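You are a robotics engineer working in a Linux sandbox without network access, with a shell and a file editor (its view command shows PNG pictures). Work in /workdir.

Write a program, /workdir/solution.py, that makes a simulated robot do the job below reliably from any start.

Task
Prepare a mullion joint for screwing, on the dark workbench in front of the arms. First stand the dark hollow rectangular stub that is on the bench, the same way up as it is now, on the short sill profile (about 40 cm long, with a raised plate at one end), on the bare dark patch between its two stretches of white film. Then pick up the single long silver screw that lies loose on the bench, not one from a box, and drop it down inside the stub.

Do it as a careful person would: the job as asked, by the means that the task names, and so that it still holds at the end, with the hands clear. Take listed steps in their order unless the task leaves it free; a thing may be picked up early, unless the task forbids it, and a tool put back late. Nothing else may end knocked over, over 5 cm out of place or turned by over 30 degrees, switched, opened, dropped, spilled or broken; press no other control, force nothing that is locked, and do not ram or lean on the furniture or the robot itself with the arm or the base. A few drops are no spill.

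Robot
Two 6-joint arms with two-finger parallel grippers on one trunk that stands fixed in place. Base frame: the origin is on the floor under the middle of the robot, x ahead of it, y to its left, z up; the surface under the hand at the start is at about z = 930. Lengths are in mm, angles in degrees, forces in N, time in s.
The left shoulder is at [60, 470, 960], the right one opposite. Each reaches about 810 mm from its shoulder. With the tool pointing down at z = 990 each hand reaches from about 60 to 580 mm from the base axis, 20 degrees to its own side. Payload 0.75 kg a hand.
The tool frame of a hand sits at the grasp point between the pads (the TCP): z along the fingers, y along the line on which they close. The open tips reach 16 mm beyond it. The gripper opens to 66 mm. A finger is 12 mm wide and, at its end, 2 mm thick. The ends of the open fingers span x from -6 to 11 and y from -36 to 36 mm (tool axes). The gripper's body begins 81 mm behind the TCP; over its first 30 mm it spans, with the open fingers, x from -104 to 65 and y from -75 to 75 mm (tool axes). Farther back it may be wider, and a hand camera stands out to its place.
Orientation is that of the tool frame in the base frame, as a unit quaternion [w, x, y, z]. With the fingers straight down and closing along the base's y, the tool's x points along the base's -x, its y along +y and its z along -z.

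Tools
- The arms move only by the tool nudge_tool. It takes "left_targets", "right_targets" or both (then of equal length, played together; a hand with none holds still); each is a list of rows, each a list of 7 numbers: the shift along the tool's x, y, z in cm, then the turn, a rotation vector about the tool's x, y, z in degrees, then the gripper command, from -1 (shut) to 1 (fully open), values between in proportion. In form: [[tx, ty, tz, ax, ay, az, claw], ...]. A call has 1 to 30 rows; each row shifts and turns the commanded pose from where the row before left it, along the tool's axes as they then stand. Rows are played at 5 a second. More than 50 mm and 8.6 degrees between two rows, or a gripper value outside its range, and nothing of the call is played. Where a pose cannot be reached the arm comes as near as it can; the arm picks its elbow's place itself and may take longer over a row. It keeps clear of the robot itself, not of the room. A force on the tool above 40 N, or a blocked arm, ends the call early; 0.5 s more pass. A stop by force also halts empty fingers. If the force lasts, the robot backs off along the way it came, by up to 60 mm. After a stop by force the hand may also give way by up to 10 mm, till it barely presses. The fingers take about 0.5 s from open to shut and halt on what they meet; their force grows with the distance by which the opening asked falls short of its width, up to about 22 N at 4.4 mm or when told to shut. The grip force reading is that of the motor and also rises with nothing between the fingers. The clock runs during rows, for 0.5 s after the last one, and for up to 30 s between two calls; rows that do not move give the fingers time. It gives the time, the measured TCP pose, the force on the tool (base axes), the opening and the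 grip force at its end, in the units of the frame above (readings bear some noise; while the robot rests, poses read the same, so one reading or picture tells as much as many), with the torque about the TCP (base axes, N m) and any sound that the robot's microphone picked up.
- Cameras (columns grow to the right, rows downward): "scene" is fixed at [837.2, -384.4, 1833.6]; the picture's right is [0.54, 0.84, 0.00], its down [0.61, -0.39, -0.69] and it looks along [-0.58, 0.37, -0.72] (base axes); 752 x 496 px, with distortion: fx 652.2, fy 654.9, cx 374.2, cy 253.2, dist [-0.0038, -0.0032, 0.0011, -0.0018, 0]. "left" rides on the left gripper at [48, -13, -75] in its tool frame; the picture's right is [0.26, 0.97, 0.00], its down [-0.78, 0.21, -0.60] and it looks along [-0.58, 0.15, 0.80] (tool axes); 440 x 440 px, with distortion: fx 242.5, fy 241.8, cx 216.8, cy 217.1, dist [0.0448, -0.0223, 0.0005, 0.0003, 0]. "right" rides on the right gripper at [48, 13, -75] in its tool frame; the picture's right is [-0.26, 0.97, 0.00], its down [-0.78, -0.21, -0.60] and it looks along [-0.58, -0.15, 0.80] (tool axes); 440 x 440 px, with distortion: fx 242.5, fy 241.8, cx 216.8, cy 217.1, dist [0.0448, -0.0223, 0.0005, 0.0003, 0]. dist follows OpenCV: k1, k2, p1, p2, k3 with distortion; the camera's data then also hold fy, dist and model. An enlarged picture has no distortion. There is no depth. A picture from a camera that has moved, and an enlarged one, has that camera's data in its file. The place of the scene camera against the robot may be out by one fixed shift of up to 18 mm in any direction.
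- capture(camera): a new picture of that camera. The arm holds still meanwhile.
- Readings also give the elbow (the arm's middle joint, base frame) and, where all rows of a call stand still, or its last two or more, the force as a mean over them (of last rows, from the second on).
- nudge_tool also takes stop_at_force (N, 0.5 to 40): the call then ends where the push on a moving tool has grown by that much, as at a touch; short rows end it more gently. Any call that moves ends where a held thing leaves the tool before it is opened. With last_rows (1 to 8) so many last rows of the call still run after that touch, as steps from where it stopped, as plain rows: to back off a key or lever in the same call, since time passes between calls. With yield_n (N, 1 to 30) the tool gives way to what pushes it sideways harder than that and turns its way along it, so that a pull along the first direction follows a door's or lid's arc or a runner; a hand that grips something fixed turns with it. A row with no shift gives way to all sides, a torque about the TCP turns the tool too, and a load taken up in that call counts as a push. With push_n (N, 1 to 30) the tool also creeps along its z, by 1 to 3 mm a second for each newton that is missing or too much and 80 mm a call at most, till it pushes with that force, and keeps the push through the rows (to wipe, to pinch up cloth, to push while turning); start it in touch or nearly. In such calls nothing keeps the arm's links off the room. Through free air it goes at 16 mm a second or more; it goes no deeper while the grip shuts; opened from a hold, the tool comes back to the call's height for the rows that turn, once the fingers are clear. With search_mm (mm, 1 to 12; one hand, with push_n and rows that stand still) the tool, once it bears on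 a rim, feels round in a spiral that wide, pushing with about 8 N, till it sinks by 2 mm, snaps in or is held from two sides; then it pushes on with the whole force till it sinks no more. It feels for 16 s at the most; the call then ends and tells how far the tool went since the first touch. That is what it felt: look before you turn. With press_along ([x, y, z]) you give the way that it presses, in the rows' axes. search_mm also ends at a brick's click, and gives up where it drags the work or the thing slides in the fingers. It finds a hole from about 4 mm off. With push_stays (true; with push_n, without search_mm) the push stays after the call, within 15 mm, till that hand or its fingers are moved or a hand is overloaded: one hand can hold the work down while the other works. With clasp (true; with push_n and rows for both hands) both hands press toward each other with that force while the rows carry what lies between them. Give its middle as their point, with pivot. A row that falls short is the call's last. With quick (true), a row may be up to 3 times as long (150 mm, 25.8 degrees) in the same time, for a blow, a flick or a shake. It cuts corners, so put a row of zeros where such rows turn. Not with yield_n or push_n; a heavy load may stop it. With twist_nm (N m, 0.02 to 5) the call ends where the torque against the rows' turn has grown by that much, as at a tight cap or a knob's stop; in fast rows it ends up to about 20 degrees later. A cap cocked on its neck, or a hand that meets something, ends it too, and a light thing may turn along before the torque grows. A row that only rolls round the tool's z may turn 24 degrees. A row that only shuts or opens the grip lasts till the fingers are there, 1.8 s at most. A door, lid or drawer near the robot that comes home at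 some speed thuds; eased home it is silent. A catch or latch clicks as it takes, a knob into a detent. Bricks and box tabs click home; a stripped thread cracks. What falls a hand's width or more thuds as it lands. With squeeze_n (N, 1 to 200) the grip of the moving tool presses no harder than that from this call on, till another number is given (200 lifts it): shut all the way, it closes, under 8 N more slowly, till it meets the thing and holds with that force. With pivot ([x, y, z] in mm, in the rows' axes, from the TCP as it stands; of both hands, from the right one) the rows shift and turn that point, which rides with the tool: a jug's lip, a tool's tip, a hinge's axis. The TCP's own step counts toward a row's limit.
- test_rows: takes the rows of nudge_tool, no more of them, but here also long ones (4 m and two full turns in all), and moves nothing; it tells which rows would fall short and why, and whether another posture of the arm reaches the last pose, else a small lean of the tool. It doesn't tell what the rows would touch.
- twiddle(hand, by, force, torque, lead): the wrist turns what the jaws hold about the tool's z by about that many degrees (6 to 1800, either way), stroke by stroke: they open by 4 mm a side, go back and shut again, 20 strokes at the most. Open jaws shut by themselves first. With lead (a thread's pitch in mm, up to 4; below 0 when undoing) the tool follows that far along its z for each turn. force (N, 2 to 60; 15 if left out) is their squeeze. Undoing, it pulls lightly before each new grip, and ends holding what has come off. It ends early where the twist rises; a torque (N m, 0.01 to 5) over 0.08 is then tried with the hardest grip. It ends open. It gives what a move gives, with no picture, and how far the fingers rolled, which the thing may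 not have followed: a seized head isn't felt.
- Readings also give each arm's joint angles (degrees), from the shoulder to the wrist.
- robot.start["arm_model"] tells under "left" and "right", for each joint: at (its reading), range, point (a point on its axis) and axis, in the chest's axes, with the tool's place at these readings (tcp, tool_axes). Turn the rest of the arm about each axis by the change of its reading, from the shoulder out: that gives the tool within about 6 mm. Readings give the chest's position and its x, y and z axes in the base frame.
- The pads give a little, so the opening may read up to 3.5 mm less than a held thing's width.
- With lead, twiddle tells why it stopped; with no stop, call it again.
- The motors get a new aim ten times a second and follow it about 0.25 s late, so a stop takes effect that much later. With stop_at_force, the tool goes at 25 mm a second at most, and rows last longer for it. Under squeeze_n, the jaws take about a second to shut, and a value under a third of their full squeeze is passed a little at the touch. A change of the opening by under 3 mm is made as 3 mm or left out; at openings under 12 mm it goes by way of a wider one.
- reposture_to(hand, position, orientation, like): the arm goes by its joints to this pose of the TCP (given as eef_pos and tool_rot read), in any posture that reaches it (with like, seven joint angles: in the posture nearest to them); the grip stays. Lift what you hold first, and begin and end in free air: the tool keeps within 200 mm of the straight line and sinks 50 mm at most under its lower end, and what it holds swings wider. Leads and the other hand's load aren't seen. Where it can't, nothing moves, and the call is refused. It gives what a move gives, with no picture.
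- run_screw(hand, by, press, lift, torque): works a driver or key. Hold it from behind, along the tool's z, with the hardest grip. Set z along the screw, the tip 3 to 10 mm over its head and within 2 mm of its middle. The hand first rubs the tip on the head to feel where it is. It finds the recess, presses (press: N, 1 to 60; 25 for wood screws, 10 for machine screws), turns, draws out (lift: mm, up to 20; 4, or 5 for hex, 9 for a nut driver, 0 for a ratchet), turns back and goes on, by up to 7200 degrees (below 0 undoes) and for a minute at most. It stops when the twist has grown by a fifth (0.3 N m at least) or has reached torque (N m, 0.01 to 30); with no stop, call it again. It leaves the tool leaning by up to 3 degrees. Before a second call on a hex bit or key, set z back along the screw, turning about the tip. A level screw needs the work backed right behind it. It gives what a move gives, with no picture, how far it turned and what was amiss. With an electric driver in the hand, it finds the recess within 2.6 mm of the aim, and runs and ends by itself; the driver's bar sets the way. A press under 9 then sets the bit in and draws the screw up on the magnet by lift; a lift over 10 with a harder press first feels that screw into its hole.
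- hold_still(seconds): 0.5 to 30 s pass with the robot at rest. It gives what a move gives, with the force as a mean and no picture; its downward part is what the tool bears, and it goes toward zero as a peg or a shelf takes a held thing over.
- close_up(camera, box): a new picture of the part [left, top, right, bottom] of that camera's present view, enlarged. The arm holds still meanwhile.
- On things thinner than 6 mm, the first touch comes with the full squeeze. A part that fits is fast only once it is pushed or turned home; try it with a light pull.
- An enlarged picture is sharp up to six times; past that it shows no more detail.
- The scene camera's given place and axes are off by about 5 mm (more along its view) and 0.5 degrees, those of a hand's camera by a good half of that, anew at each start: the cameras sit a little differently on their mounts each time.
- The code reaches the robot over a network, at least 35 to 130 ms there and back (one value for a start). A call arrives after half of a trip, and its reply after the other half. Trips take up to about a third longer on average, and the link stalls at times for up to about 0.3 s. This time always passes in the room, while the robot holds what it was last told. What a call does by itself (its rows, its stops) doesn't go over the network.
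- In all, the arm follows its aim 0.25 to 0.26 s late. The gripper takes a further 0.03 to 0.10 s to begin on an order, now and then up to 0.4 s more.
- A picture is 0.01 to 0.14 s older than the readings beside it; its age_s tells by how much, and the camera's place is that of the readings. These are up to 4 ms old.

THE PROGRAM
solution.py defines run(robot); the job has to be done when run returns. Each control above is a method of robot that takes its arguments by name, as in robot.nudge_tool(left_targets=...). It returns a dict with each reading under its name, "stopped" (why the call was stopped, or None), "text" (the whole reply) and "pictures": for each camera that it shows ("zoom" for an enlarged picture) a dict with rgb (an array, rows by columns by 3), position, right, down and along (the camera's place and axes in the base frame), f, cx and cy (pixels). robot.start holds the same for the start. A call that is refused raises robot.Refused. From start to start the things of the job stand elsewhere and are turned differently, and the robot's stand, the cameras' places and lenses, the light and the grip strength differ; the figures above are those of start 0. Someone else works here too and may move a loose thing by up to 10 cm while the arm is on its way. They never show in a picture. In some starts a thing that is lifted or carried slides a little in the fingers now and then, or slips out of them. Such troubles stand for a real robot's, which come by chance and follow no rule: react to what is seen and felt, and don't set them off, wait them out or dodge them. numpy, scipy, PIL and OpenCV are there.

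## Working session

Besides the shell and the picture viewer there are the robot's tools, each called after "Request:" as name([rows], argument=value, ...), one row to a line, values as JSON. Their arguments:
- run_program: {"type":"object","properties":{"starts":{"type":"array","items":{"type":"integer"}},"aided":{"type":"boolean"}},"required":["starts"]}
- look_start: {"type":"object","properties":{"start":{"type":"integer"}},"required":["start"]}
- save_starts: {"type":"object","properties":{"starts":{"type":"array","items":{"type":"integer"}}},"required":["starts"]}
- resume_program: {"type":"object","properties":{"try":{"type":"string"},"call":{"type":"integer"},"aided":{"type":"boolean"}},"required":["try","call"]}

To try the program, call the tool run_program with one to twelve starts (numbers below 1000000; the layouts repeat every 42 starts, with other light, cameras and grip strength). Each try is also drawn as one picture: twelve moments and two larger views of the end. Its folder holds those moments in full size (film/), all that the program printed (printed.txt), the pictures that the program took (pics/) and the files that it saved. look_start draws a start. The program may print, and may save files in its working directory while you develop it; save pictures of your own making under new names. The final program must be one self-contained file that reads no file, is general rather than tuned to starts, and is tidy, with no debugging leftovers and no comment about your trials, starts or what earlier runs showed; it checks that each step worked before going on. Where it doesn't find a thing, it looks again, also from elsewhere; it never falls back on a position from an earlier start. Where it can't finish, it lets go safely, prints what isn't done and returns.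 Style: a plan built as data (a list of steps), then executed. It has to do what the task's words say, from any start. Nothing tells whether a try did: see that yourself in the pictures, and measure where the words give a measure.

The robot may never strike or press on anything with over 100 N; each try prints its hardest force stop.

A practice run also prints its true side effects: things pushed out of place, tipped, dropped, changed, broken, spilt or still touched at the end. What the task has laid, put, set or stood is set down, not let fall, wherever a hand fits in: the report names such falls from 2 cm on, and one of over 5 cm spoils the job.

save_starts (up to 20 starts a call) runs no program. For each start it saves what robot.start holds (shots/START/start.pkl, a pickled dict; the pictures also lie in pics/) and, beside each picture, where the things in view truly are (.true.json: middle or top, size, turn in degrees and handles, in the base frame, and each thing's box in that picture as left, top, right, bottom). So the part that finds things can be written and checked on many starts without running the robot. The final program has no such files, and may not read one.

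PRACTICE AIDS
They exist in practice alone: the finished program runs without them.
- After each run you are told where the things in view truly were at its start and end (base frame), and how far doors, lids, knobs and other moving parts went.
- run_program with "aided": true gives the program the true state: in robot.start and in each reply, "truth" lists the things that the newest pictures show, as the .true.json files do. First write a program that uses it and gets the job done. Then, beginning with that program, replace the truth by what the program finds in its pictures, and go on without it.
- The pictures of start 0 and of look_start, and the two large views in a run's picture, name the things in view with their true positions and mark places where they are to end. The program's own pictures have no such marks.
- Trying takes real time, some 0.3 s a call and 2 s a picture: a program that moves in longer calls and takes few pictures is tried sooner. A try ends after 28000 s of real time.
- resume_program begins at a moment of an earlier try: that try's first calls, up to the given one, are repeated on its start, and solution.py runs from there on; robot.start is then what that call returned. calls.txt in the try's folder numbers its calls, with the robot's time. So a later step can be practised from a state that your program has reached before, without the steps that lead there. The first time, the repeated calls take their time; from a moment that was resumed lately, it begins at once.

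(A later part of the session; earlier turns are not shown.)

```bash
cd /workdir; cat > t23.py <<'E'
import sys,pickle,glob
import numpy as np
# truth changes of any thing before the first grip
for d in sorted(glob.glob('runs/01[2-9]_start*')):
    try: L=pickle.load(open(d+'/log.pkl','rb'))
    except Exception as e: continue
    T={}; out=[]
    held=False
    for i,(k,kw,r) in enumerate(L):
        op=min(r.get('left_opening',66),r.get('right_opening',66))
        for t in r.get('truth') or []:
            c=t.get('centre') or t.get('top')
            if c is None: continue
            n=t['name']
            if n in T and np.linalg.norm(np.subtract(c,T[n][0]))>4 and T[n][1]:
                out.append((i,n,T[n][0],c))
            T[n]=[c,True]
        if op<60:
            for n in T: T[n][1]=False
    if out: print(d,out)
E
python t23.py
```

```text
runs/012_start11 [(39, 'short screw', [955.0, -1.0, 943.0], [955.0, 32.0, 943.0]), (39, 'short screw', [955.0, 32.0, 943.0], [955.0, -33.0, 943.0]), (40, 'short screw', [955.0, -1.0, 943.0], [955.0, 32.0, 943.0]), (40, 'short screw', [955.0, 32.0, 943.0], [955.0, -33.0, 943.0]), (60, 'short screw', [955.0, -1.0, 943.0], [955.0, 32.0, 943.0]), (60, 'short screw', [955.0, 32.0, 943.0], [955.0, -33.0, 943.0]), (61, 'short screw', [955.0, -1.0, 943.0], [955.0, 32.0, 943.0]), (61, 'short screw', [955.0, 32.0, 943.0], [955.0, -33.0, 943.0]), (81, 'short screw', [955.0, -1.0, 943.0], [955.0, 32.0, 943.0]), (81, 'short screw', [955.0, 32.0, 943.0], [955.0, -33.0, 943.0]), (82, 'short screw', [955.0, -1.0, 943.0], [955.0, 32.0, 943.0]), (82, 'short screw', [955.0, 32.0, 943.0], [955.0, -33.0, 943.0]), (102, 'short screw', [955.0, -1.0, 943.0], [955.0, 32.0, 943.0]), (102, 'short screw', [955.0, 32.0, 943.0], [955.0, -33.0, 943.0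]), (103, 'short screw', [955.0, -1.0, 943.0], [955.0, 32.0, 943.0]), (103, 'short screw', [955.0, 32.0, 943.0], [955.0, -33.0, 943.0]), (122, 'short screw', [955.0, -1.0, 943.0], [955.0, 32.0, 943.0]), (122, 'short screw', [955.0, 32.0, 943.0], [955.0, -33.0, 943.0]), (123, 'short screw', [955.0, -1.0, 943.0], [955.0, 32.0, 943.0]), (123, 'short screw', [955.0, 32.0, 943.0], [955.0, -33.0, 943.0]), (142, 'short screw', [955.0, -1.0, 943.0], [955.0, 32.0, 943.0]), (142, 'short screw', [955.0, 32.0, 943.0], [955.0, -33.0, 943.0]), (143, 'short screw', [955.0, -1.0, 943.0], [955.0, 32.0, 943.0]), (143, 'short screw', [955.0, 32.0, 943.0], [955.0, -33.0, 943.0]), (166, 'short screw', [955.0, -1.0, 943.0], [955.0, 32.0, 943.0]), (166, 'short screw', [955.0, 32.0, 943.0], [955.0, -33.0, 943.0]), (167, 'short screw', [955.0, -1.0, 943.0], [955.0, 32.0, 943.0]), (167, 'short screw', [955.0, 32.0, 943.0], [955.0, -33.0, 943.0]), (187, 'short screw', [955.0, -1.0, 943.0], [955.0, 32.0, 943.0]), (187, 'short screw', [955.0, 32.0, 943.0], [955.0, -33.0, 943.0]), (188, 'short screw', [955.0, -1.0, 943.0], [955.0, 32.0, 943.0]), (188, 'short screw', [955.0, 32.0, 943.0], [955.0, -33.0, 943.0])]
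runs/012_start2 [(98, 'long screw', [524.0, 57.0, 1091.0], [530.0, 57.0, 1073.0])]
runs/012_start23 [(49, 'long screw', [537.0, 254.0, 1080.0], [543.0, 253.0, 1055.0])]
runs/012_start25 [(0, 'aluminium scrap', [560.0, -449.0, 939.0], [560.0, -430.0, 939.0]), (0, 'aluminium scrap', [560.0, -430.0, 939.0], [560.0, -411.0, 939.0]), (1, 'aluminium scrap', [560.0, -411.0, 939.0], [560.0, -449.0, 939.0]), (1, 'aluminium scrap', [560.0, -449.0, 939.0], [560.0, -430.0, 939.0]), (1, 'aluminium scrap', [560.0, -430.0, 939.0], [560.0, -411.0, 939.0]), (2, 'aluminium scrap', [560.0, -411.0, 939.0], [560.0, -449.0, 939.0]), (2, 'aluminium scrap', [560.0, -449.0, 939.0], [560.0, -430.0, 939.0]), (2, 'aluminium scrap', [560.0, -430.0, 939.0], [560.0, -411.0, 939.0]), (3, 'aluminium scrap', [560.0, -411.0, 939.0], [560.0, -449.0, 939.0]), (3, 'aluminium scrap', [560.0, -449.0, 939.0], [560.0, -430.0, 939.0]), (3, 'aluminium scrap', [560.0, -430.0, 939.0], [560.0, -411.0, 939.0]), (4, 'aluminium scrap', [560.0, -411.0, 939.0], [560.0, -449.0, 939.0]), (4, 'aluminium scrap', [560.0, -449.0, 939.0], [560.0, -430.0, 939.0]), (4, 'aluminium scrap', [560.0, -430.0, 939.0], [560.0, -411.0, 939.0]), (5, 'aluminium scrap', [560.0, -411.0, 939.0], [560.0, -449.0, 939.0]), (5, 'aluminium scrap', [560.0, -449.0, 939.0], [560.0, -430.0, 939.0]), (5, 'aluminium scrap', [560.0, -430.0, 939.0], [560.0, -411.0, 939.0]), (6, 'aluminium scrap', [560.0, -411.0, 939.0], [560.0, -449.0, 939.0]), (6, 'aluminium scrap', [560.0, -449.0, 939.0], [560.0, -430.0, 939.0]), (6, 'aluminium scrap', [560.0, -430.0, 939.0], [560.0, -411.0, 939.0]), (7, 'aluminium scrap', [560.0, -411.0, 939.0], [560.0, -449.0, 939.0]), (7, 'aluminium scrap', [560.0, -449.0, 939.0], [560.0, -430.0, 939.0]), (7, 'aluminium scrap', [560.0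, -430.0, 939.0], [560.0, -411.0, 939.0]), (8, 'aluminium scrap', [560.0, -411.0, 939.0], [560.0, -449.0, 939.0]), (8, 'aluminium scrap', [560.0, -449.0, 939.0], [560.0, -430.0, 939.0]), (8, 'aluminium scrap', [560.0, -430.0, 939.0], [560.0, -411.0, 939.0]), (9, 'aluminium scrap', [560.0, -411.0, 939.0], [560.0, -449.0, 939.0]), (9, 'aluminium scrap', [560.0, -449.0, 939.0], [560.0, -430.0, 939.0]), (9, 'aluminium scrap', [560.0, -430.0, 939.0], [560.0, -411.0, 939.0]), (10, 'aluminium scrap', [560.0, -411.0, 939.0], [560.0, -449.0, 939.0]), (10, 'aluminium scrap', [560.0, -449.0, 939.0], [560.0, -430.0, 939.0]), (10, 'aluminium scrap', [560.0, -430.0, 939.0], [560.0, -411.0, 939.0]), (11, 'aluminium scrap', [560.0, -411.0, 939.0], [560.0, -449.0, 939.0]), (11, 'aluminium scrap', [560.0, -449.0, 939.0], [560.0, -430.0, 939.0]), (11, 'aluminium scrap', [560.0, -430.0, 939.0], [560.0, -411.0, 939.0]), (12, 'aluminium scrap', [560.0, -411.0, 939.0], [560.0, -449.0, 939.0]), (12, 'aluminium scrap', [560.0, -449.0, 939.0], [560.0, -430.0, 939.0]), (12, 'aluminium scrap', [560.0, -430.0, 939.0], [560.0, -411.0, 939.0]), (13, 'aluminium scrap', [560.0, -411.0, 939.0], [560.0, -449.0, 939.0]), (13, 'aluminium scrap', [560.0, -449.0, 939.0], [560.0, -430.0, 939.0]), (13, 'aluminium scrap', [560.0, -430.0, 939.0], [560.0, -411.0, 939.0]), (14, 'aluminium scrap', [560.0, -411.0, 939.0], [560.0, -449.0, 939.0]), (14, 'aluminium scrap', [560.0, -449.0, 939.0], [560.0, -430.0, 939.0]), (14, 'aluminium scrap', [560.0, -430.0, 939.0], [560.0, -411.0, 939.0]), (15, 'aluminium scrap', [560.0, -411.0, 939.0], [560.0, -449.0, 939.0]), (15, 'aluminium scrap', [560.0, -449.0, 939.0], [560.0, -430.0, 939.0]), (15, 'aluminium scrap', [560.0, -430.0, 939.0], [560.0, -411.0, 939.0]), (16, 'aluminium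 scrap', [560.0, -411.0, 939.0], [560.0, -449.0, 939.0]), (16, 'aluminium scrap', [560.0, -449.0, 939.0], [560.0, -430.0, 939.0]), (16, 'aluminium scrap', [560.0, -430.0, 939.0], [560.0, -411.0, 939.0]), (17, 'aluminium scrap', [560.0, -411.0, 939.0], [560.0, -449.0, 939.0]), (17, 'aluminium scrap', [560.0, -449.0, 939.0], [560.0, -430.0, 939.0]), (17, 'aluminium scrap', [560.0, -430.0, 939.0], [560.0, -411.0, 939.0]), (18, 'aluminium scrap', [560.0, -411.0, 939.0], [560.0, -449.0, 939.0]), (18, 'aluminium scrap', [560.0, -449.0, 939.0], [560.0, -430.0, 939.0]), (18, 'aluminium scrap', [560.0, -430.0, 939.0], [560.0, -411.0, 939.0]), (19, 'aluminium scrap', [560.0, -411.0, 939.0], [560.0, -449.0, 939.0]), (19, 'aluminium scrap', [560.0, -449.0, 939.0], [560.0, -430.0, 939.0]), (19, 'aluminium scrap', [560.0, -430.0, 939.0], [560.0, -411.0, 939.0]), (20, 'aluminium scrap', [560.0, -449.0, 939.0], [560.0, -430.0, 939.0]), (20, 'aluminium scrap', [560.0, -430.0, 939.0], [560.0, -411.0, 939.0]), (21, 'aluminium scrap', [560.0, -449.0, 939.0], [560.0, -430.0, 939.0]), (22, 'aluminium scrap', [560.0, -449.0, 939.0], [560.0, -430.0, 939.0]), (23, 'aluminium scrap', [560.0, -449.0, 939.0], [560.0, -430.0, 939.0]), (24, 'aluminium scrap', [560.0, -449.0, 939.0], [560.0, -430.0, 939.0]), (25, 'aluminium scrap', [560.0, -449.0, 939.0], [560.0, -430.0, 939.0]), (26, 'aluminium scrap', [560.0, -449.0, 939.0], [560.0, -430.0, 939.0]), (27, 'aluminium scrap', [560.0, -449.0, 939.0], [560.0, -430.0, 939.0]), (28, 'aluminium scrap', [560.0, -449.0, 939.0], [560.0, -430.0, 939.0]), (29, 'aluminium scrap', [560.0, -449.0, 939.0], [560.0, -430.0, 939.0]), (30, 'aluminium scrap', [560.0, -449.0, 939.0], [560.0, -430.0, 939.0]), (31, 'aluminium scrap', [560.0, -449.0, 939.0], [560.0, -430.0,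 939.0]), (32, 'aluminium scrap', [560.0, -430.0, 939.0], [560.0, -449.0, 939.0]), (32, 'aluminium scrap', [560.0, -449.0, 939.0], [560.0, -430.0, 939.0]), (32, 'aluminium scrap', [560.0, -430.0, 939.0], [560.0, -411.0, 939.0]), (33, 'aluminium scrap', [560.0, -411.0, 939.0], [560.0, -449.0, 939.0]), (33, 'aluminium scrap', [560.0, -449.0, 939.0], [560.0, -430.0, 939.0]), (33, 'aluminium scrap', [560.0, -430.0, 939.0], [560.0, -411.0, 939.0]), (34, 'aluminium scrap', [560.0, -411.0, 939.0], [560.0, -449.0, 939.0]), (34, 'aluminium scrap', [560.0, -449.0, 939.0], [560.0, -430.0, 939.0]), (34, 'aluminium scrap', [560.0, -430.0, 939.0], [560.0, -411.0, 939.0]), (35, 'aluminium scrap', [560.0, -411.0, 939.0], [560.0, -449.0, 939.0]), (35, 'aluminium scrap', [560.0, -449.0, 939.0], [560.0, -430.0, 939.0]), (35, 'aluminium scrap', [560.0, -430.0, 939.0], [560.0, -411.0, 939.0]), (36, 'aluminium scrap', [560.0, -411.0, 939.0], [560.0, -449.0, 939.0]), (36, 'aluminium scrap', [560.0, -449.0, 939.0], [560.0, -430.0, 939.0]), (36, 'aluminium scrap', [560.0, -430.0, 939.0], [560.0, -411.0, 939.0]), (37, 'aluminium scrap', [560.0, -411.0, 939.0], [560.0, -449.0, 939.0]), (37, 'aluminium scrap', [560.0, -449.0, 939.0], [560.0, -430.0, 939.0]), (37, 'aluminium scrap', [560.0, -430.0, 939.0], [560.0, -411.0, 939.0]), (38, 'aluminium scrap', [560.0, -449.0, 939.0], [560.0, -430.0, 939.0]), (38, 'aluminium scrap', [560.0, -430.0, 939.0], [560.0, -411.0, 939.0]), (39, 'aluminium scrap', [560.0, -449.0, 939.0], [560.0, -430.0, 939.0]), (39, 'aluminium scrap', [560.0, -430.0, 939.0], [560.0, -411.0, 939.0]), (40, 'aluminium scrap', [560.0, -449.0, 939.0], [560.0, -430.0, 939.0]), (40, 'aluminium scrap', [560.0, -430.0, 939.0], [560.0, -411.0, 939.0]), (41, 'aluminium scrap', [560.0, -449.0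, 939.0], [560.0, -430.0, 939.0]), (41, 'aluminium scrap', [560.0, -430.0, 939.0], [560.0, -411.0, 939.0]), (42, 'aluminium scrap', [560.0, -449.0, 939.0], [560.0, -430.0, 939.0]), (42, 'aluminium scrap', [560.0, -430.0, 939.0], [560.0, -411.0, 939.0]), (43, 'aluminium scrap', [560.0, -449.0, 939.0], [560.0, -430.0, 939.0]), (43, 'aluminium scrap', [560.0, -430.0, 939.0], [560.0, -411.0, 939.0]), (44, 'aluminium scrap', [560.0, -449.0, 939.0], [560.0, -430.0, 939.0]), (44, 'aluminium scrap', [560.0, -430.0, 939.0], [560.0, -411.0, 939.0]), (45, 'aluminium scrap', [560.0, -449.0, 939.0], [560.0, -430.0, 939.0]), (45, 'aluminium scrap', [560.0, -430.0, 939.0], [560.0, -411.0, 939.0]), (46, 'aluminium scrap', [560.0, -449.0, 939.0], [560.0, -430.0, 939.0]), (46, 'aluminium scrap', [560.0, -430.0, 939.0], [560.0, -411.0, 939.0]), (47, 'aluminium scrap', [560.0, -449.0, 939.0], [560.0, -430.0, 939.0]), (47, 'aluminium scrap', [560.0, -430.0, 939.0], [560.0, -411.0, 939.0]), (48, 'aluminium scrap', [560.0, -449.0, 939.0], [560.0, -430.0, 939.0]), (48, 'aluminium scrap', [560.0, -430.0, 939.0], [560.0, -411.0, 939.0]), (49, 'aluminium scrap', [560.0, -449.0, 939.0], [560.0, -430.0, 939.0]), (49, 'aluminium scrap', [560.0, -430.0, 939.0], [560.0, -411.0, 939.0]), (50, 'aluminium scrap', [560.0, -449.0, 939.0], [560.0, -430.0, 939.0]), (50, 'aluminium scrap', [560.0, -430.0, 939.0], [560.0, -411.0, 939.0]), (51, 'aluminium scrap', [560.0, -449.0, 939.0], [560.0, -430.0, 939.0]), (51, 'aluminium scrap', [560.0, -430.0, 939.0], [560.0, -411.0, 939.0]), (52, 'long screw', [529.0, 156.0, 1096.0], [536.0, 159.0, 1079.0]), (52, 'aluminium scrap', [560.0, -411.0, 939.0], [560.0, -449.0, 939.0]), (52, 'aluminium scrap', [560.0, -449.0, 939.0], [560.0, -430.0, 939.0]), (52, 'aluminium scrap',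 [560.0, -430.0, 939.0], [560.0, -411.0, 939.0]), (53, 'aluminium scrap', [560.0, -449.0, 939.0], [560.0, -430.0, 939.0]), (53, 'aluminium scrap', [560.0, -430.0, 939.0], [560.0, -411.0, 939.0]), (54, 'aluminium scrap', [560.0, -449.0, 939.0], [560.0, -430.0, 939.0]), (54, 'aluminium scrap', [560.0, -430.0, 939.0], [560.0, -411.0, 939.0]), (55, 'aluminium scrap', [560.0, -449.0, 939.0], [560.0, -430.0, 939.0]), (55, 'aluminium scrap', [560.0, -430.0, 939.0], [560.0, -411.0, 939.0]), (56, 'aluminium scrap', [560.0, -449.0, 939.0], [560.0, -430.0, 939.0]), (56, 'aluminium scrap', [560.0, -430.0, 939.0], [560.0, -411.0, 939.0]), (57, 'aluminium scrap', [560.0, -449.0, 939.0], [560.0, -430.0, 939.0]), (57, 'aluminium scrap', [560.0, -430.0, 939.0], [560.0, -411.0, 939.0]), (58, 'aluminium scrap', [560.0, -411.0, 939.0], [560.0, -449.0, 939.0]), (58, 'aluminium scrap', [560.0, -449.0, 939.0], [560.0, -430.0, 939.0]), (58, 'aluminium scrap', [560.0, -430.0, 939.0], [560.0, -411.0, 939.0]), (59, 'aluminium scrap', [560.0, -411.0, 939.0], [560.0, -449.0, 939.0]), (59, 'aluminium scrap', [560.0, -449.0, 939.0], [560.0, -430.0, 939.0]), (59, 'aluminium scrap', [560.0, -430.0, 939.0], [560.0, -411.0, 939.0])]
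runs/012_start29 [(110, 'long screw', [614.0, -49.0, 1085.0], [623.0, -48.0, 1066.0])]
runs/013_start11 [(36, 'grey mullion stub', [384.0, 69.0, 955.0], [415.0, 68.0, 955.0]), (36, 'grey mullion stub bore', [388.0, 70.0, 930.0], [418.0, 69.0, 930.0])]
runs/013_start29 [(55, 'long screw', [617.0, -61.0, 1084.0], [622.0, -56.0, 1068.0])]
runs/013_start35 [(51, 'grey mullion stub', [439.0, 11.0, 955.0], [413.0, 25.0, 963.0]), (51, 'grey mullion stub bore', [436.0, 8.0, 930.0], [416.0, 16.0, 940.0]), (53, 'grey mullion stub', [413.0, 25.0, 963.0], [407.0, 44.0, 955.0]), (53, 'grey mullion stub bore', [416.0, 16.0, 940.0], [403.0, 43.0, 930.0]), (57, 'grey mullion stub', [407.0, 44.0, 955.0], [464.0, -14.0, 955.0]), (57, 'grey mullion stub bore', [403.0, 43.0, 930.0], [460.0, -14.0, 930.0]), (242, 'long screw', [610.0, 53.0, 1063.0], [617.0, 58.0, 1071.0])]
runs/013_start41 [(54, 'long screw', [514.0, 159.0, 1087.0], [522.0, 161.0, 1079.0])]
runs/014_start11 [(46, 'short screw', [955.0, -1.0, 943.0], [955.0, -33.0, 943.0]), (46, 'short screw', [955.0, -33.0, 943.0], [955.0, 32.0, 943.0]), (47, 'short screw', [955.0, -1.0, 943.0], [955.0, -33.0, 943.0]), (47, 'short screw', [955.0, -33.0, 943.0], [955.0, 32.0, 943.0]), (48, 'short screw', [955.0, -1.0, 943.0], [955.0, -33.0, 943.0]), (48, 'short screw', [955.0, -33.0, 943.0], [955.0, 32.0, 943.0]), (49, 'short screw', [955.0, -1.0, 943.0], [955.0, 32.0, 943.0]), (49, 'short screw', [955.0, 32.0, 943.0], [955.0, -33.0, 943.0]), (50, 'short screw', [955.0, -1.0, 943.0], [955.0, 32.0, 943.0]), (50, 'short screw', [955.0, 32.0, 943.0], [955.0, -33.0, 943.0]), (51, 'short screw', [955.0, -1.0, 943.0], [955.0, 32.0, 943.0]), (51, 'short screw', [955.0, 32.0, 943.0], [955.0, -33.0, 943.0]), (52, 'short screw', [955.0, -1.0, 943.0], [955.0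, 32.0, 943.0]), (52, 'short screw', [955.0, 32.0, 943.0], [955.0, -33.0, 943.0]), (53, 'short screw', [955.0, -1.0, 943.0], [955.0, 32.0, 943.0]), (53, 'short screw', [955.0, 32.0, 943.0], [955.0, -33.0, 943.0]), (54, 'short screw', [955.0, -1.0, 943.0], [955.0, 32.0, 943.0]), (54, 'short screw', [955.0, 32.0, 943.0], [955.0, -33.0, 943.0]), (55, 'short screw', [955.0, -1.0, 943.0], [955.0, 32.0, 943.0]), (55, 'short screw', [955.0, 32.0, 943.0], [955.0, -33.0, 943.0]), (56, 'short screw', [955.0, -33.0, 943.0], [955.0, -1.0, 943.0]), (56, 'short screw', [955.0, -1.0, 943.0], [955.0, -33.0, 943.0]), (56, 'short screw', [955.0, -33.0, 943.0], [955.0, 32.0, 943.0]), (57, 'short screw', [955.0, 32.0, 943.0], [955.0, -1.0, 943.0]), (57, 'short screw', [955.0, -1.0, 943.0], [955.0, -33.0, 943.0]), (57, 'short screw', [955.0, -33.0, 943.0], [955.0, 32.0, 943.0]), (75, 'short screw', [955.0, -1.0, 943.0], [955.0, 32.0, 943.0]), (75, 'short screw', [955.0, 32.0, 943.0], [955.0, -33.0, 943.0]), (76, 'short screw', [955.0, -1.0, 943.0], [955.0, 32.0, 943.0]), (76, 'short screw', [955.0, 32.0, 943.0], [955.0, -33.0, 943.0]), (77, 'long screw', [576.0, 0.0, 1082.0], [584.0, 5.0, 1064.0]), (77, 'short screw', [955.0, -33.0, 943.0], [955.0, -1.0, 943.0]), (77, 'short screw', [955.0, -1.0, 943.0], [955.0, 32.0, 943.0]), (77, 'short screw', [955.0, 32.0, 943.0], [955.0, -33.0, 943.0]), (78, 'short screw', [955.0, -1.0, 943.0], [955.0, 32.0, 943.0]), (78, 'short screw', [955.0, 32.0, 943.0], [955.0, -33.0, 943.0]), (79, 'short screw', [955.0, -1.0, 943.0], [955.0, 32.0, 943.0]), (79, 'short screw', [955.0, 32.0, 943.0], [955.0, -33.0, 943.0]), (80, 'short screw', [955.0, -1.0, 943.0], [955.0, 32.0, 943.0]), (80, 'short screw', [955.0, 32.0, 943.0], [955.0, -33.0, 943.0]), (81, 'short screw',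 [955.0, -1.0, 943.0], [955.0, 32.0, 943.0]), (81, 'short screw', [955.0, 32.0, 943.0], [955.0, -33.0, 943.0]), (82, 'short screw', [955.0, -1.0, 943.0], [955.0, -33.0, 943.0]), (82, 'short screw', [955.0, -33.0, 943.0], [955.0, 32.0, 943.0]), (83, 'short screw', [955.0, -1.0, 943.0], [955.0, -33.0, 943.0]), (83, 'short screw', [955.0, -33.0, 943.0], [955.0, 32.0, 943.0]), (84, 'short screw', [955.0, 32.0, 943.0], [955.0, -1.0, 943.0]), (84, 'short screw', [955.0, -1.0, 943.0], [955.0, 32.0, 943.0]), (84, 'short screw', [955.0, 32.0, 943.0], [955.0, -33.0, 943.0])]
< truncated lines 11-46 >
..., 939.0]), (4, 'aluminium scrap', [610.0, -499.0, 939.0], [610.0, -480.0, 939.0]), (4, 'aluminium scrap', [610.0, -480.0, 939.0], [610.0, -499.0, 939.0]), (5, 'aluminium scrap', [610.0, -499.0, 939.0], [610.0, -480.0, 939.0]), (5, 'aluminium scrap', [610.0, -480.0, 939.0], [610.0, -499.0, 939.0]), (6, 'aluminium scrap', [610.0, -499.0, 939.0], [610.0, -480.0, 939.0]), (6, 'aluminium scrap', [610.0, -480.0, 939.0], [610.0, -499.0, 939.0]), (7, 'aluminium scrap', [610.0, -499.0, 939.0], [610.0, -480.0, 939.0]), (7, 'aluminium scrap', [610.0, -480.0, 939.0], [610.0, -499.0, 939.0]), (8, 'aluminium scrap', [610.0, -499.0, 939.0], [610.0, -480.0, 939.0]), (8, 'aluminium scrap', [610.0, -480.0, 939.0], [610.0, -499.0, 939.0]), (9, 'aluminium scrap', [610.0, -499.0, 939.0], [610.0, -480.0, 939.0]), (9, 'aluminium scrap', [610.0, -480.0, 939.0], [610.0, -499.0, 939.0]), (10, 'aluminium scrap', [610.0, -499.0, 939.0], [610.0, -480.0, 939.0]), (10, 'aluminium scrap', [610.0, -480.0, 939.0], [610.0, -499.0, 939.0]), (11, 'aluminium scrap', [610.0, -499.0, 939.0], [610.0, -480.0, 939.0]), (11, 'aluminium scrap', [610.0, -480.0, 939.0], [610.0, -499.0, 939.0]), (12, 'aluminium scrap', [610.0, -499.0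, 939.0], [610.0, -480.0, 939.0]), (12, 'aluminium scrap', [610.0, -480.0, 939.0], [610.0, -499.0, 939.0]), (13, 'aluminium scrap', [610.0, -499.0, 939.0], [610.0, -480.0, 939.0]), (13, 'aluminium scrap', [610.0, -480.0, 939.0], [610.0, -499.0, 939.0]), (14, 'aluminium scrap', [610.0, -499.0, 939.0], [610.0, -480.0, 939.0]), (14, 'aluminium scrap', [610.0, -480.0, 939.0], [610.0, -499.0, 939.0]), (15, 'aluminium scrap', [610.0, -499.0, 939.0], [610.0, -480.0, 939.0]), (15, 'aluminium scrap', [610.0, -480.0, 939.0], [610.0, -499.0, 939.0]), (16, 'aluminium scrap', [610.0, -499.0, 939.0], [610.0, -480.0, 939.0]), (16, 'aluminium scrap', [610.0, -480.0, 939.0], [610.0, -499.0, 939.0]), (17, 'aluminium scrap', [610.0, -499.0, 939.0], [610.0, -480.0, 939.0]), (17, 'aluminium scrap', [610.0, -480.0, 939.0], [610.0, -499.0, 939.0]), (18, 'aluminium scrap', [610.0, -499.0, 939.0], [610.0, -480.0, 939.0]), (18, 'aluminium scrap', [610.0, -480.0, 939.0], [610.0, -499.0, 939.0]), (19, 'aluminium scrap', [610.0, -499.0, 939.0], [610.0, -480.0, 939.0]), (19, 'aluminium scrap', [610.0, -480.0, 939.0], [610.0, -499.0, 939.0]), (20, 'aluminium scrap', [610.0, -499.0, 939.0], [610.0, -480.0, 939.0]), (20, 'aluminium scrap', [610.0, -480.0, 939.0], [610.0, -499.0, 939.0]), (21, 'aluminium scrap', [610.0, -480.0, 939.0], [610.0, -499.0, 939.0]), (22, 'aluminium scrap', [610.0, -480.0, 939.0], [610.0, -499.0, 939.0]), (23, 'aluminium scrap', [610.0, -480.0, 939.0], [610.0, -499.0, 939.0]), (24, 'aluminium scrap', [610.0, -480.0, 939.0], [610.0, -499.0, 939.0]), (25, 'aluminium scrap', [610.0, -480.0, 939.0], [610.0, -499.0, 939.0]), (26, 'aluminium scrap', [610.0, -480.0, 939.0], [610.0, -499.0, 939.0]), (27, 'aluminium scrap', [610.0, -480.0, 939.0], [610.0, -499.0, 939.0]), (28, 'aluminium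 scrap', [610.0, -480.0, 939.0], [610.0, -499.0, 939.0]), (29, 'aluminium scrap', [610.0, -480.0, 939.0], [610.0, -499.0, 939.0]), (30, 'aluminium scrap', [610.0, -480.0, 939.0], [610.0, -499.0, 939.0]), (31, 'aluminium scrap', [610.0, -480.0, 939.0], [610.0, -499.0, 939.0]), (32, 'aluminium scrap', [610.0, -480.0, 939.0], [610.0, -499.0, 939.0]), (33, 'aluminium scrap', [610.0, -480.0, 939.0], [610.0, -499.0, 939.0]), (34, 'aluminium scrap', [610.0, -480.0, 939.0], [610.0, -499.0, 939.0]), (35, 'aluminium scrap', [610.0, -480.0, 939.0], [610.0, -499.0, 939.0]), (36, 'aluminium scrap', [610.0, -480.0, 939.0], [610.0, -499.0, 939.0]), (37, 'aluminium scrap', [610.0, -480.0, 939.0], [610.0, -499.0, 939.0]), (38, 'aluminium scrap', [610.0, -499.0, 939.0], [610.0, -480.0, 939.0]), (38, 'aluminium scrap', [610.0, -480.0, 939.0], [610.0, -499.0, 939.0]), (39, 'aluminium scrap', [610.0, -499.0, 939.0], [610.0, -480.0, 939.0]), (39, 'aluminium scrap', [610.0, -480.0, 939.0], [610.0, -499.0, 939.0]), (40, 'aluminium scrap', [610.0, -499.0, 939.0], [610.0, -480.0, 939.0]), (40, 'aluminium scrap', [610.0, -480.0, 939.0], [610.0, -499.0, 939.0]), (41, 'aluminium scrap', [610.0, -499.0, 939.0], [610.0, -480.0, 939.0]), (41, 'aluminium scrap', [610.0, -480.0, 939.0], [610.0, -499.0, 939.0]), (42, 'aluminium scrap', [610.0, -499.0, 939.0], [610.0, -480.0, 939.0]), (42, 'aluminium scrap', [610.0, -480.0, 939.0], [610.0, -499.0, 939.0]), (43, 'aluminium scrap', [610.0, -499.0, 939.0], [610.0, -480.0, 939.0]), (43, 'aluminium scrap', [610.0, -480.0, 939.0], [610.0, -499.0, 939.0]), (44, 'aluminium scrap', [610.0, -499.0, 939.0], [610.0, -480.0, 939.0]), (44, 'aluminium scrap', [610.0, -480.0, 939.0], [610.0, -499.0, 939.0]), (45, 'aluminium scrap', [610.0, -480.0, 939.0], [610.0, -499.0,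 939.0]), (46, 'aluminium scrap', [610.0, -480.0, 939.0], [610.0, -499.0, 939.0]), (47, 'aluminium scrap', [610.0, -480.0, 939.0], [610.0, -499.0, 939.0]), (48, 'aluminium scrap', [610.0, -480.0, 939.0], [610.0, -499.0, 939.0]), (49, 'aluminium scrap', [610.0, -480.0, 939.0], [610.0, -499.0, 939.0]), (50, 'aluminium scrap', [610.0, -480.0, 939.0], [610.0, -499.0, 939.0]), (51, 'aluminium scrap', [610.0, -480.0, 939.0], [610.0, -499.0, 939.0]), (52, 'aluminium scrap', [610.0, -480.0, 939.0], [610.0, -499.0, 939.0]), (53, 'aluminium scrap', [610.0, -480.0, 939.0], [610.0, -499.0, 939.0]), (54, 'aluminium scrap', [610.0, -480.0, 939.0], [610.0, -499.0, 939.0]), (55, 'aluminium scrap', [610.0, -480.0, 939.0], [610.0, -499.0, 939.0]), (56, 'aluminium scrap', [610.0, -480.0, 939.0], [610.0, -499.0, 939.0]), (57, 'aluminium scrap', [610.0, -480.0, 939.0], [610.0, -499.0, 939.0]), (58, 'aluminium scrap', [610.0, -480.0, 939.0], [610.0, -499.0, 939.0]), (59, 'aluminium scrap', [610.0, -480.0, 939.0], [610.0, -499.0, 939.0]), (60, 'long screw', [572.0, 107.0, 1083.0], [580.0, 108.0, 1069.0]), (60, 'aluminium scrap', [610.0, -499.0, 939.0], [610.0, -480.0, 939.0]), (60, 'aluminium scrap', [610.0, -480.0, 939.0], [610.0, -499.0, 939.0]), (61, 'aluminium scrap', [610.0, -480.0, 939.0], [610.0, -499.0, 939.0]), (62, 'aluminium scrap', [610.0, -480.0, 939.0], [610.0, -499.0, 939.0]), (63, 'aluminium scrap', [610.0, -480.0, 939.0], [610.0, -499.0, 939.0]), (64, 'aluminium scrap', [610.0, -480.0, 939.0], [610.0, -499.0, 939.0]), (65, 'aluminium scrap', [610.0, -499.0, 939.0], [610.0, -480.0, 939.0]), (65, 'aluminium scrap', [610.0, -480.0, 939.0], [610.0, -499.0, 939.0]), (66, 'aluminium scrap', [610.0, -499.0, 939.0], [610.0, -480.0, 939.0]), (66, 'aluminium scrap', [610.0, -480.0, 939.0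], [610.0, -499.0, 939.0]), (67, 'aluminium scrap', [610.0, -499.0, 939.0], [610.0, -480.0, 939.0]), (67, 'aluminium scrap', [610.0, -480.0, 939.0], [610.0, -499.0, 939.0])]
runs/018_start121 [(47, 'short screw', [905.0, 150.0, 943.0], [905.0, 182.0, 943.0]), (48, 'short screw', [905.0, 150.0, 943.0], [905.0, 182.0, 943.0]), (49, 'short screw', [905.0, 150.0, 943.0], [905.0, 182.0, 943.0]), (77, 'long screw', [527.0, 157.0, 1090.0], [533.0, 158.0, 1076.0])]
runs/018_start124 [(0, 'aluminium scrap', [560.0, -349.0, 939.0], [560.0, -330.0, 939.0]), (1, 'aluminium scrap', [560.0, -330.0, 939.0], [560.0, -349.0, 939.0]), (1, 'aluminium scrap', [560.0, -349.0, 939.0], [560.0, -330.0, 939.0]), (2, 'aluminium scrap', [560.0, -330.0, 939.0], [560.0, -349.0, 939.0]), (2, 'aluminium scrap', [560.0, -349.0, 939.0], [560.0, -330.0, 939.0]), (3, 'aluminium scrap', [560.0, -330.0, 939.0], [560.0, -349.0, 939.0]), (3, 'aluminium scrap', [560.0, -349.0, 939.0], [560.0, -330.0, 939.0]), (4, 'aluminium scrap', [560.0, -330.0, 939.0], [560.0, -349.0, 939.0]), (4, 'aluminium scrap', [560.0, -349.0, 939.0], [560.0, -330.0, 939.0]), (5, 'aluminium scrap', [560.0, -330.0, 939.0], [560.0, -349.0, 939.0]), (5, 'aluminium scrap', [560.0, -349.0, 939.0], [560.0, -330.0, 939.0]), (6, 'aluminium scrap', [560.0, -330.0, 939.0], [560.0, -349.0, 939.0]), (6, 'aluminium scrap', [560.0, -349.0, 939.0], [560.0, -330.0, 939.0]), (7, 'aluminium scrap', [560.0, -330.0, 939.0], [560.0, -349.0, 939.0]), (7, 'aluminium scrap', [560.0, -349.0, 939.0], [560.0, -330.0, 939.0]), (8, 'aluminium scrap', [560.0, -330.0, 939.0], [560.0, -349.0, 939.0]), (8, 'aluminium scrap', [560.0, -349.0, 939.0], [560.0, -330.0, 939.0]), (9, 'aluminium scrap', [560.0, -330.0, 939.0], [560.0, -349.0, 939.0]), (9, 'aluminium scrap', [560.0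, -349.0, 939.0], [560.0, -330.0, 939.0]), (10, 'aluminium scrap', [560.0, -330.0, 939.0], [560.0, -349.0, 939.0]), (10, 'aluminium scrap', [560.0, -349.0, 939.0], [560.0, -330.0, 939.0]), (11, 'aluminium scrap', [560.0, -330.0, 939.0], [560.0, -349.0, 939.0]), (11, 'aluminium scrap', [560.0, -349.0, 939.0], [560.0, -330.0, 939.0]), (12, 'aluminium scrap', [560.0, -330.0, 939.0], [560.0, -349.0, 939.0]), (12, 'aluminium scrap', [560.0, -349.0, 939.0], [560.0, -330.0, 939.0]), (13, 'aluminium scrap', [560.0, -330.0, 939.0], [560.0, -349.0, 939.0]), (13, 'aluminium scrap', [560.0, -349.0, 939.0], [560.0, -330.0, 939.0]), (14, 'aluminium scrap', [560.0, -330.0, 939.0], [560.0, -349.0, 939.0]), (14, 'aluminium scrap', [560.0, -349.0, 939.0], [560.0, -330.0, 939.0]), (15, 'aluminium scrap', [560.0, -330.0, 939.0], [560.0, -349.0, 939.0]), (15, 'aluminium scrap', [560.0, -349.0, 939.0], [560.0, -330.0, 939.0]), (16, 'aluminium scrap', [560.0, -330.0, 939.0], [560.0, -349.0, 939.0]), (16, 'aluminium scrap', [560.0, -349.0, 939.0], [560.0, -330.0, 939.0]), (17, 'aluminium scrap', [560.0, -330.0, 939.0], [560.0, -349.0, 939.0]), (17, 'aluminium scrap', [560.0, -349.0, 939.0], [560.0, -330.0, 939.0]), (18, 'aluminium scrap', [560.0, -349.0, 939.0], [560.0, -330.0, 939.0]), (19, 'aluminium scrap', [560.0, -349.0, 939.0], [560.0, -330.0, 939.0]), (20, 'aluminium scrap', [560.0, -349.0, 939.0], [560.0, -330.0, 939.0]), (21, 'aluminium scrap', [560.0, -349.0, 939.0], [560.0, -330.0, 939.0]), (22, 'aluminium scrap', [560.0, -349.0, 939.0], [560.0, -330.0, 939.0]), (23, 'aluminium scrap', [560.0, -349.0, 939.0], [560.0, -330.0, 939.0]), (24, 'aluminium scrap', [560.0, -349.0, 939.0], [560.0, -330.0, 939.0]), (25, 'aluminium scrap', [560.0, -349.0, 939.0], [560.0, -330.0, 939.0]), (26, 'aluminium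 scrap', [560.0, -349.0, 939.0], [560.0, -330.0, 939.0]), (27, 'aluminium scrap', [560.0, -349.0, 939.0], [560.0, -330.0, 939.0]), (28, 'aluminium scrap', [560.0, -349.0, 939.0], [560.0, -330.0, 939.0]), (29, 'aluminium scrap', [560.0, -349.0, 939.0], [560.0, -330.0, 939.0]), (30, 'aluminium scrap', [560.0, -349.0, 939.0], [560.0, -330.0, 939.0]), (31, 'aluminium scrap', [560.0, -349.0, 939.0], [560.0, -330.0, 939.0]), (32, 'aluminium scrap', [560.0, -349.0, 939.0], [560.0, -330.0, 939.0]), (33, 'aluminium scrap', [560.0, -349.0, 939.0], [560.0, -330.0, 939.0]), (34, 'aluminium scrap', [560.0, -349.0, 939.0], [560.0, -330.0, 939.0]), (35, 'aluminium scrap', [560.0, -330.0, 939.0], [560.0, -349.0, 939.0]), (35, 'aluminium scrap', [560.0, -349.0, 939.0], [560.0, -330.0, 939.0]), (36, 'aluminium scrap', [560.0, -330.0, 939.0], [560.0, -349.0, 939.0]), (37, 'aluminium scrap', [560.0, -349.0, 939.0], [560.0, -330.0, 939.0]), (38, 'aluminium scrap', [560.0, -330.0, 939.0], [560.0, -349.0, 939.0]), (38, 'aluminium scrap', [560.0, -349.0, 939.0], [560.0, -330.0, 939.0]), (39, 'aluminium scrap', [560.0, -330.0, 939.0], [560.0, -349.0, 939.0]), (39, 'aluminium scrap', [560.0, -349.0, 939.0], [560.0, -330.0, 939.0]), (40, 'aluminium scrap', [560.0, -330.0, 939.0], [560.0, -349.0, 939.0]), (40, 'aluminium scrap', [560.0, -349.0, 939.0], [560.0, -330.0, 939.0]), (41, 'aluminium scrap', [560.0, -330.0, 939.0], [560.0, -349.0, 939.0]), (41, 'aluminium scrap', [560.0, -349.0, 939.0], [560.0, -330.0, 939.0]), (42, 'aluminium scrap', [560.0, -349.0, 939.0], [560.0, -330.0, 939.0]), (43, 'aluminium scrap', [560.0, -349.0, 939.0], [560.0, -330.0, 939.0]), (44, 'aluminium scrap', [560.0, -349.0, 939.0], [560.0, -330.0, 939.0]), (45, 'aluminium scrap', [560.0, -349.0, 939.0], [560.0, -330.0,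 939.0]), (46, 'aluminium scrap', [560.0, -349.0, 939.0], [560.0, -330.0, 939.0]), (47, 'aluminium scrap', [560.0, -349.0, 939.0], [560.0, -330.0, 939.0]), (48, 'aluminium scrap', [560.0, -349.0, 939.0], [560.0, -330.0, 939.0]), (49, 'aluminium scrap', [560.0, -349.0, 939.0], [560.0, -330.0, 939.0]), (50, 'aluminium scrap', [560.0, -349.0, 939.0], [560.0, -330.0, 939.0]), (51, 'aluminium scrap', [560.0, -349.0, 939.0], [560.0, -330.0, 939.0]), (52, 'aluminium scrap', [560.0, -349.0, 939.0], [560.0, -330.0, 939.0]), (53, 'aluminium scrap', [560.0, -349.0, 939.0], [560.0, -330.0, 939.0]), (54, 'aluminium scrap', [560.0, -349.0, 939.0], [560.0, -330.0, 939.0]), (55, 'aluminium scrap', [560.0, -349.0, 939.0], [560.0, -330.0, 939.0]), (56, 'aluminium scrap', [560.0, -349.0, 939.0], [560.0, -330.0, 939.0]), (57, 'aluminium scrap', [560.0, -349.0, 939.0], [560.0, -330.0, 939.0]), (59, 'long screw', [537.0, 255.0, 1079.0], [541.0, 254.0, 1055.0]), (65, 'aluminium scrap', [560.0, -349.0, 939.0], [560.0, -330.0, 939.0]), (66, 'aluminium scrap', [560.0, -330.0, 939.0], [560.0, -349.0, 939.0]), (66, 'aluminium scrap', [560.0, -349.0, 939.0], [560.0, -330.0, 939.0])]
runs/018_start87 [(147, 'long screw', [576.0, 205.0, 1095.0], [582.0, 206.0, 1085.0])]
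runs/018_start88 [(65, 'long screw', [522.0, 50.0, 1066.0], [529.0, 54.0, 1070.0])]
runs/018_start90 [(57, 'long screw', [532.0, 204.0, 1085.0], [540.0, 204.0, 1070.0])]
```

```bash
cd /workdir; cat > t23.py <<'E'
import sys,pickle,glob
import numpy as np
n_runs=0
for d in sorted(glob.glob('runs/01[2-9]_start*')):
    try: L=pickle.load(open(d+'/log.pkl','rb'))
    except Exception as e: continue
    n_runs+=1
    T={}; out=[]
    for i,(k,kw,r) in enumerate(L):
        for t in r.get('truth') or []:
            n=t['name']
            if n not in('grey mullion stub','long screw'): continue
            c=t['centre']
            if n in T and np.linalg.norm(np.subtract(c,T[n]))>4 and c[2]<960 and T[n][2]<960: out.append((i,n[-5:],T[n][:2],c[:2]))
            T[n]=c
    if out: print(d[5:],str(out[:3])[:230])
print(n_runs)
E
python t23.py | head -40
```

```text
012_start11 [(194, ' stub', [388.0, 78.0], [388.0, 77.0])]
012_start2 [(60, 'screw', [395.0, -139.0], [397.0, -140.0]), (64, 'screw', [346.0, -90.0], [346.0, -89.0]), (66, 'screw', [346.0, -89.0], [346.0, -90.0])]
012_start25 [(48, 'screw', [457.0, -69.0], [458.0, -69.0])]
012_start29 [(106, 'screw', [531.0, -238.0], [530.0, -240.0])]
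013_start11 [(36, ' stub', [384.0, 69.0], [415.0, 68.0])]
013_start29 [(51, 'screw', [534.0, -239.0], [534.0, -238.0])]
013_start35 [(57, ' stub', [407.0, 44.0], [464.0, -14.0]), (207, 'screw', [519.0, -131.0], [523.0, -130.0]), (210, 'screw', [464.0, 9.0], [477.0, 15.0])]
013_start41 [(45, 'screw', [399.0, -57.0], [394.0, -49.0]), (49, 'screw', [396.0, -48.0], [396.0, -42.0])]
014_start11 [(73, 'screw', [501.0, -210.0], [502.0, -209.0])]
014_start19 [(65, 'screw', [461.0, -181.0], [461.0, -180.0]), (66, 'screw', [461.0, -180.0], [398.0, -34.0]), (67, 'screw', [398.0, -34.0], [396.0, -34.0])]
014_start35 [(119, 'screw', [517.0, -130.0], [516.0, -131.0]), (120, 'screw', [516.0, -131.0], [448.0, 13.0]), (121, 'screw', [448.0, 13.0], [447.0, 16.0])]
014_start39 [(80, 'screw', [548.0, -171.0], [544.0, -171.0]), (81, 'screw', [544.0, -171.0], [544.0, -169.0]), (82, 'screw', [544.0, -169.0], [448.0, 8.0])]
015_start10 [(69, 'screw', [441.0, 12.0], [442.0, 11.0]), (70, 'screw', [442.0, 11.0], [444.0, 13.0]), (73, 'screw', [442.0, 11.0], [446.0, 14.0])]
015_start15 [(48, 'screw', [509.0, -62.0], [505.0, -63.0]), (49, 'screw', [505.0, -63.0], [503.0, -60.0])]
015_start30 [(155, 'screw', [460.0, -127.0], [457.0, -124.0])]
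015_start33 [(62, 'screw', [550.0, -147.0], [547.0, -151.0]), (66, 'screw', [445.0, 20.0], [446.0, 20.0]), (67, 'screw', [446.0, 20.0], [445.0, 21.0])]
015_start34 [(53, 'screw', [505.0, -241.0], [505.0, -243.0])]
015_start38 [(63, 'screw', [458.0, -123.0], [454.0, -120.0])]
016_start30 [(58, 'screw', [461.0, -128.0], [455.0, -127.0]), (59, 'screw', [455.0, -127.0], [455.0, -127.0]), (60, 'screw', [455.0, -127.0], [345.0, 13.0])]
016_start47 [(49, 'screw', [446.0, 51.0], [447.0, 51.0])]
016_start50 [(57, 'screw', [440.0, 89.0], [440.0, 89.0])]
016_start54 [(90, 'screw', [411.0, 12.0], [411.0, 11.0])]
016_start59 [(52, 'screw', [444.0, 27.0], [446.0, 26.0])]
016_start60 [(56, 'screw', [494.0, -98.0], [494.0, -98.0]), (57, 'screw', [494.0, -98.0], [398.0, 8.0]), (58, 'screw', [398.0, 8.0], [398.0, 8.0])]
016_start62 [(55, 'screw', [485.0, -105.0], [483.0, -103.0])]
017_start29 [(59, 'screw', [534.0, -239.0], [534.0, -239.0])]
017_start33 [(72, 'screw', [551.0, -146.0], [551.0, -145.0]), (75, 'screw', [450.0, 8.0], [452.0, 7.0]), (76, 'screw', [452.0, 7.0], [452.0, 8.0])]
017_start51 [(59, 'screw', [404.0, -132.0], [403.0, -130.0])]
017_start54 [(72, 'screw', [411.0, 12.0], [412.0, 13.0])]
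017_start58 [(51, 'screw', [453.0, 47.0], [453.0, 48.0])]
017_start60 [(57, 'screw', [491.0, -96.0], [495.0, -99.0]), (58, 'screw', [495.0, -99.0], [495.0, -99.0]), (62, 'screw', [397.0, 9.0], [397.0, 10.0])]
018_start105 [(61, 'screw', [440.0, 44.0], [440.0, 44.0])]
018_start108 [(57, 'screw', [398.0, 48.0], [398.0, 48.0])]
018_start111 [(70, 'screw', [446.0, -142.0], [446.0, -143.0]), (81, 'screw', [347.0, 7.0], [346.0, 7.0]), (111, 'screw', [347.0, 8.0], [348.0, 10.0])]
018_start115 [(65, 'screw', [453.0, -96.0], [454.0, -96.0]), (73, 'screw', [395.0, -36.0], [396.0, -36.0]), (76, 'screw', [396.0, -35.0], [395.0, -36.0])]
018_start116 [(56, 'screw', [476.0, -85.0], [474.0, -81.0])]
018_start121 [(73, 'screw', [417.0, -62.0], [418.0, -61.0])]
018_start124 [(55, 'screw', [403.0, 60.0], [404.0, 60.0])]
018_start87 [(96, 'screw', [490.0, -1.0], [490.0, -2.0]), (104, 'screw', [399.0, 58.0], [398.0, 57.0]), (107, 'screw', [398.0, 58.0], [398.0, 57.0])]
018_start88 [(61, 'screw', [431.0, -136.0], [430.0, -132.0])]
```

```bash
cd /workdir; cat dev.py | head -30; cat > t24.py <<'E'
import pickle,numpy as np,cv2
L=pickle.load(open('runs/018_start110/log.pkl','rb'))
ims=[]
for i,(k,kw,r) in enumerate(L[:60]):
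    if k=='capture' and i>19:
        T=[t for t in r['truth'] if t['name']=='grey mullion stub']
        c=kw['camera']; print(i,c,T and {a:T[0][a] for a in T[0] if a in('centre','yaw','tilt','box')})
        if c!='scene' and T and len(ims)<6: ims.append(r['pictures'][c]['rgb'])
cv2.imwrite('v/a.png',np.vstack([np.hstack(ims[:3]),np.hstack(ims[3:6])])[...,::-1])
E
python t24.py
```

```text
import glob
exec(''.join(open(f).read() for f in sorted(glob.glob('src/[a-h]_*.py'))))
import pickle,json,time
np.set_printoptions(suppress=True,precision=1,linewidth=200)
def quat2R(q): return Rotation.from_quat([q[1],q[2],q[3],q[0]]).as_matrix()
def reading(r,h): return pose(r[h+'_eef_pos'],quat2R(r[h+'_tool_rot']))
def save(f,im): cv2.imwrite(f,np.clip(im,0,255).astype(np.uint8)[...,::-1] if im.ndim==3 else np.clip(im,0,255).astype(np.uint8))
def draw(view,outline=None,s=None,extra=None):
    im=np.repeat(np.clip(255*(np.maximum(view.gray,0)/255)**0.7,0,255)[...,None],3,2).astype(np.uint8); im[view.clear<0.5]=im[view.clear<0.5]*np.array([1,.6,.6])
    im=np.ascontiguousarray(im)
    if extra is not None:
        for p in view.project(extra): cv2.circle(im,(int(np.clip(p[0],-999,2999)),int(np.clip(p[1],-999,2999))),0,(0,120,255),-1)
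    if s is not None:
        for p,a,b in zip(outline.pixels(view,view.pose@s.relative),s.seen,s.agrees):
            if a: cv2.circle(im,(int(round(p[0])),int(round(p[1]))),1,(0,255,0) if b else (255,0,0),-1)
        cv2.putText(im,'seen %.2f agr %.2f n %d'%(s.seen.mean(),agreement(s),s.agrees.sum()),(5,430),0,.5,(255,255,0))
    return im
def sheet(f,ims,n,H=None):
    if H: ims=[cv2.resize(i,(int(i.shape[1]*H/i.shape[0]),H),interpolation=cv2.INTER_AREA) for i in ims]
    rows=[np.hstack(ims[i:i+n]) for i in range(0,len(ims),n)]; W=max(r.shape[1] for r in rows)
    save(f,np.vstack([np.pad(r,((0,0),(0,W-r.shape[1]),(0,0))) for r in rows]))
24 scene {'centre': [507.0, 243.0, 988.0], 'yaw': 161.0, 'tilt': 43}
27 scene {'centre': [507.0, 243.0, 988.0], 'yaw': 161.0, 'tilt': 43}
29 left {'centre': [507.0, 243.0, 988.0], 'yaw': 161.0, 'tilt': 43}
32 right {'centre': [507.0, 243.0, 988.0], 'yaw': 161.0, 'tilt': 43}
35 left {'centre': [507.0, 243.0, 988.0], 'yaw': 161.0, 'tilt': 43}
38 right {'centre': [507.0, 243.0, 988.0], 'yaw': 161.0, 'tilt': 43}
41 left {'centre': [507.0, 243.0, 988.0], 'yaw': 161.0, 'tilt': 43}
45 right {'centre': [507.0, 243.0, 988.0], 'yaw': 161.0, 'tilt': 43}
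49 left {'centre': [507.0, 243.0, 988.0], 'yaw': 161.0, 'tilt': 43}
52 right {'centre': [507.0, 243.0, 988.0], 'yaw': 161.0, 'tilt': 43}
53 scene {'centre': [507.0, 243.0, 988.0], 'yaw': 161.0, 'tilt': 43}
55 scene {'centre': [507.0, 243.0, 988.0], 'yaw': 161.0, 'tilt': 43}
57 left {'centre': [507.0, 243.0, 988.0], 'yaw': 161.0, 'tilt': 43}
```

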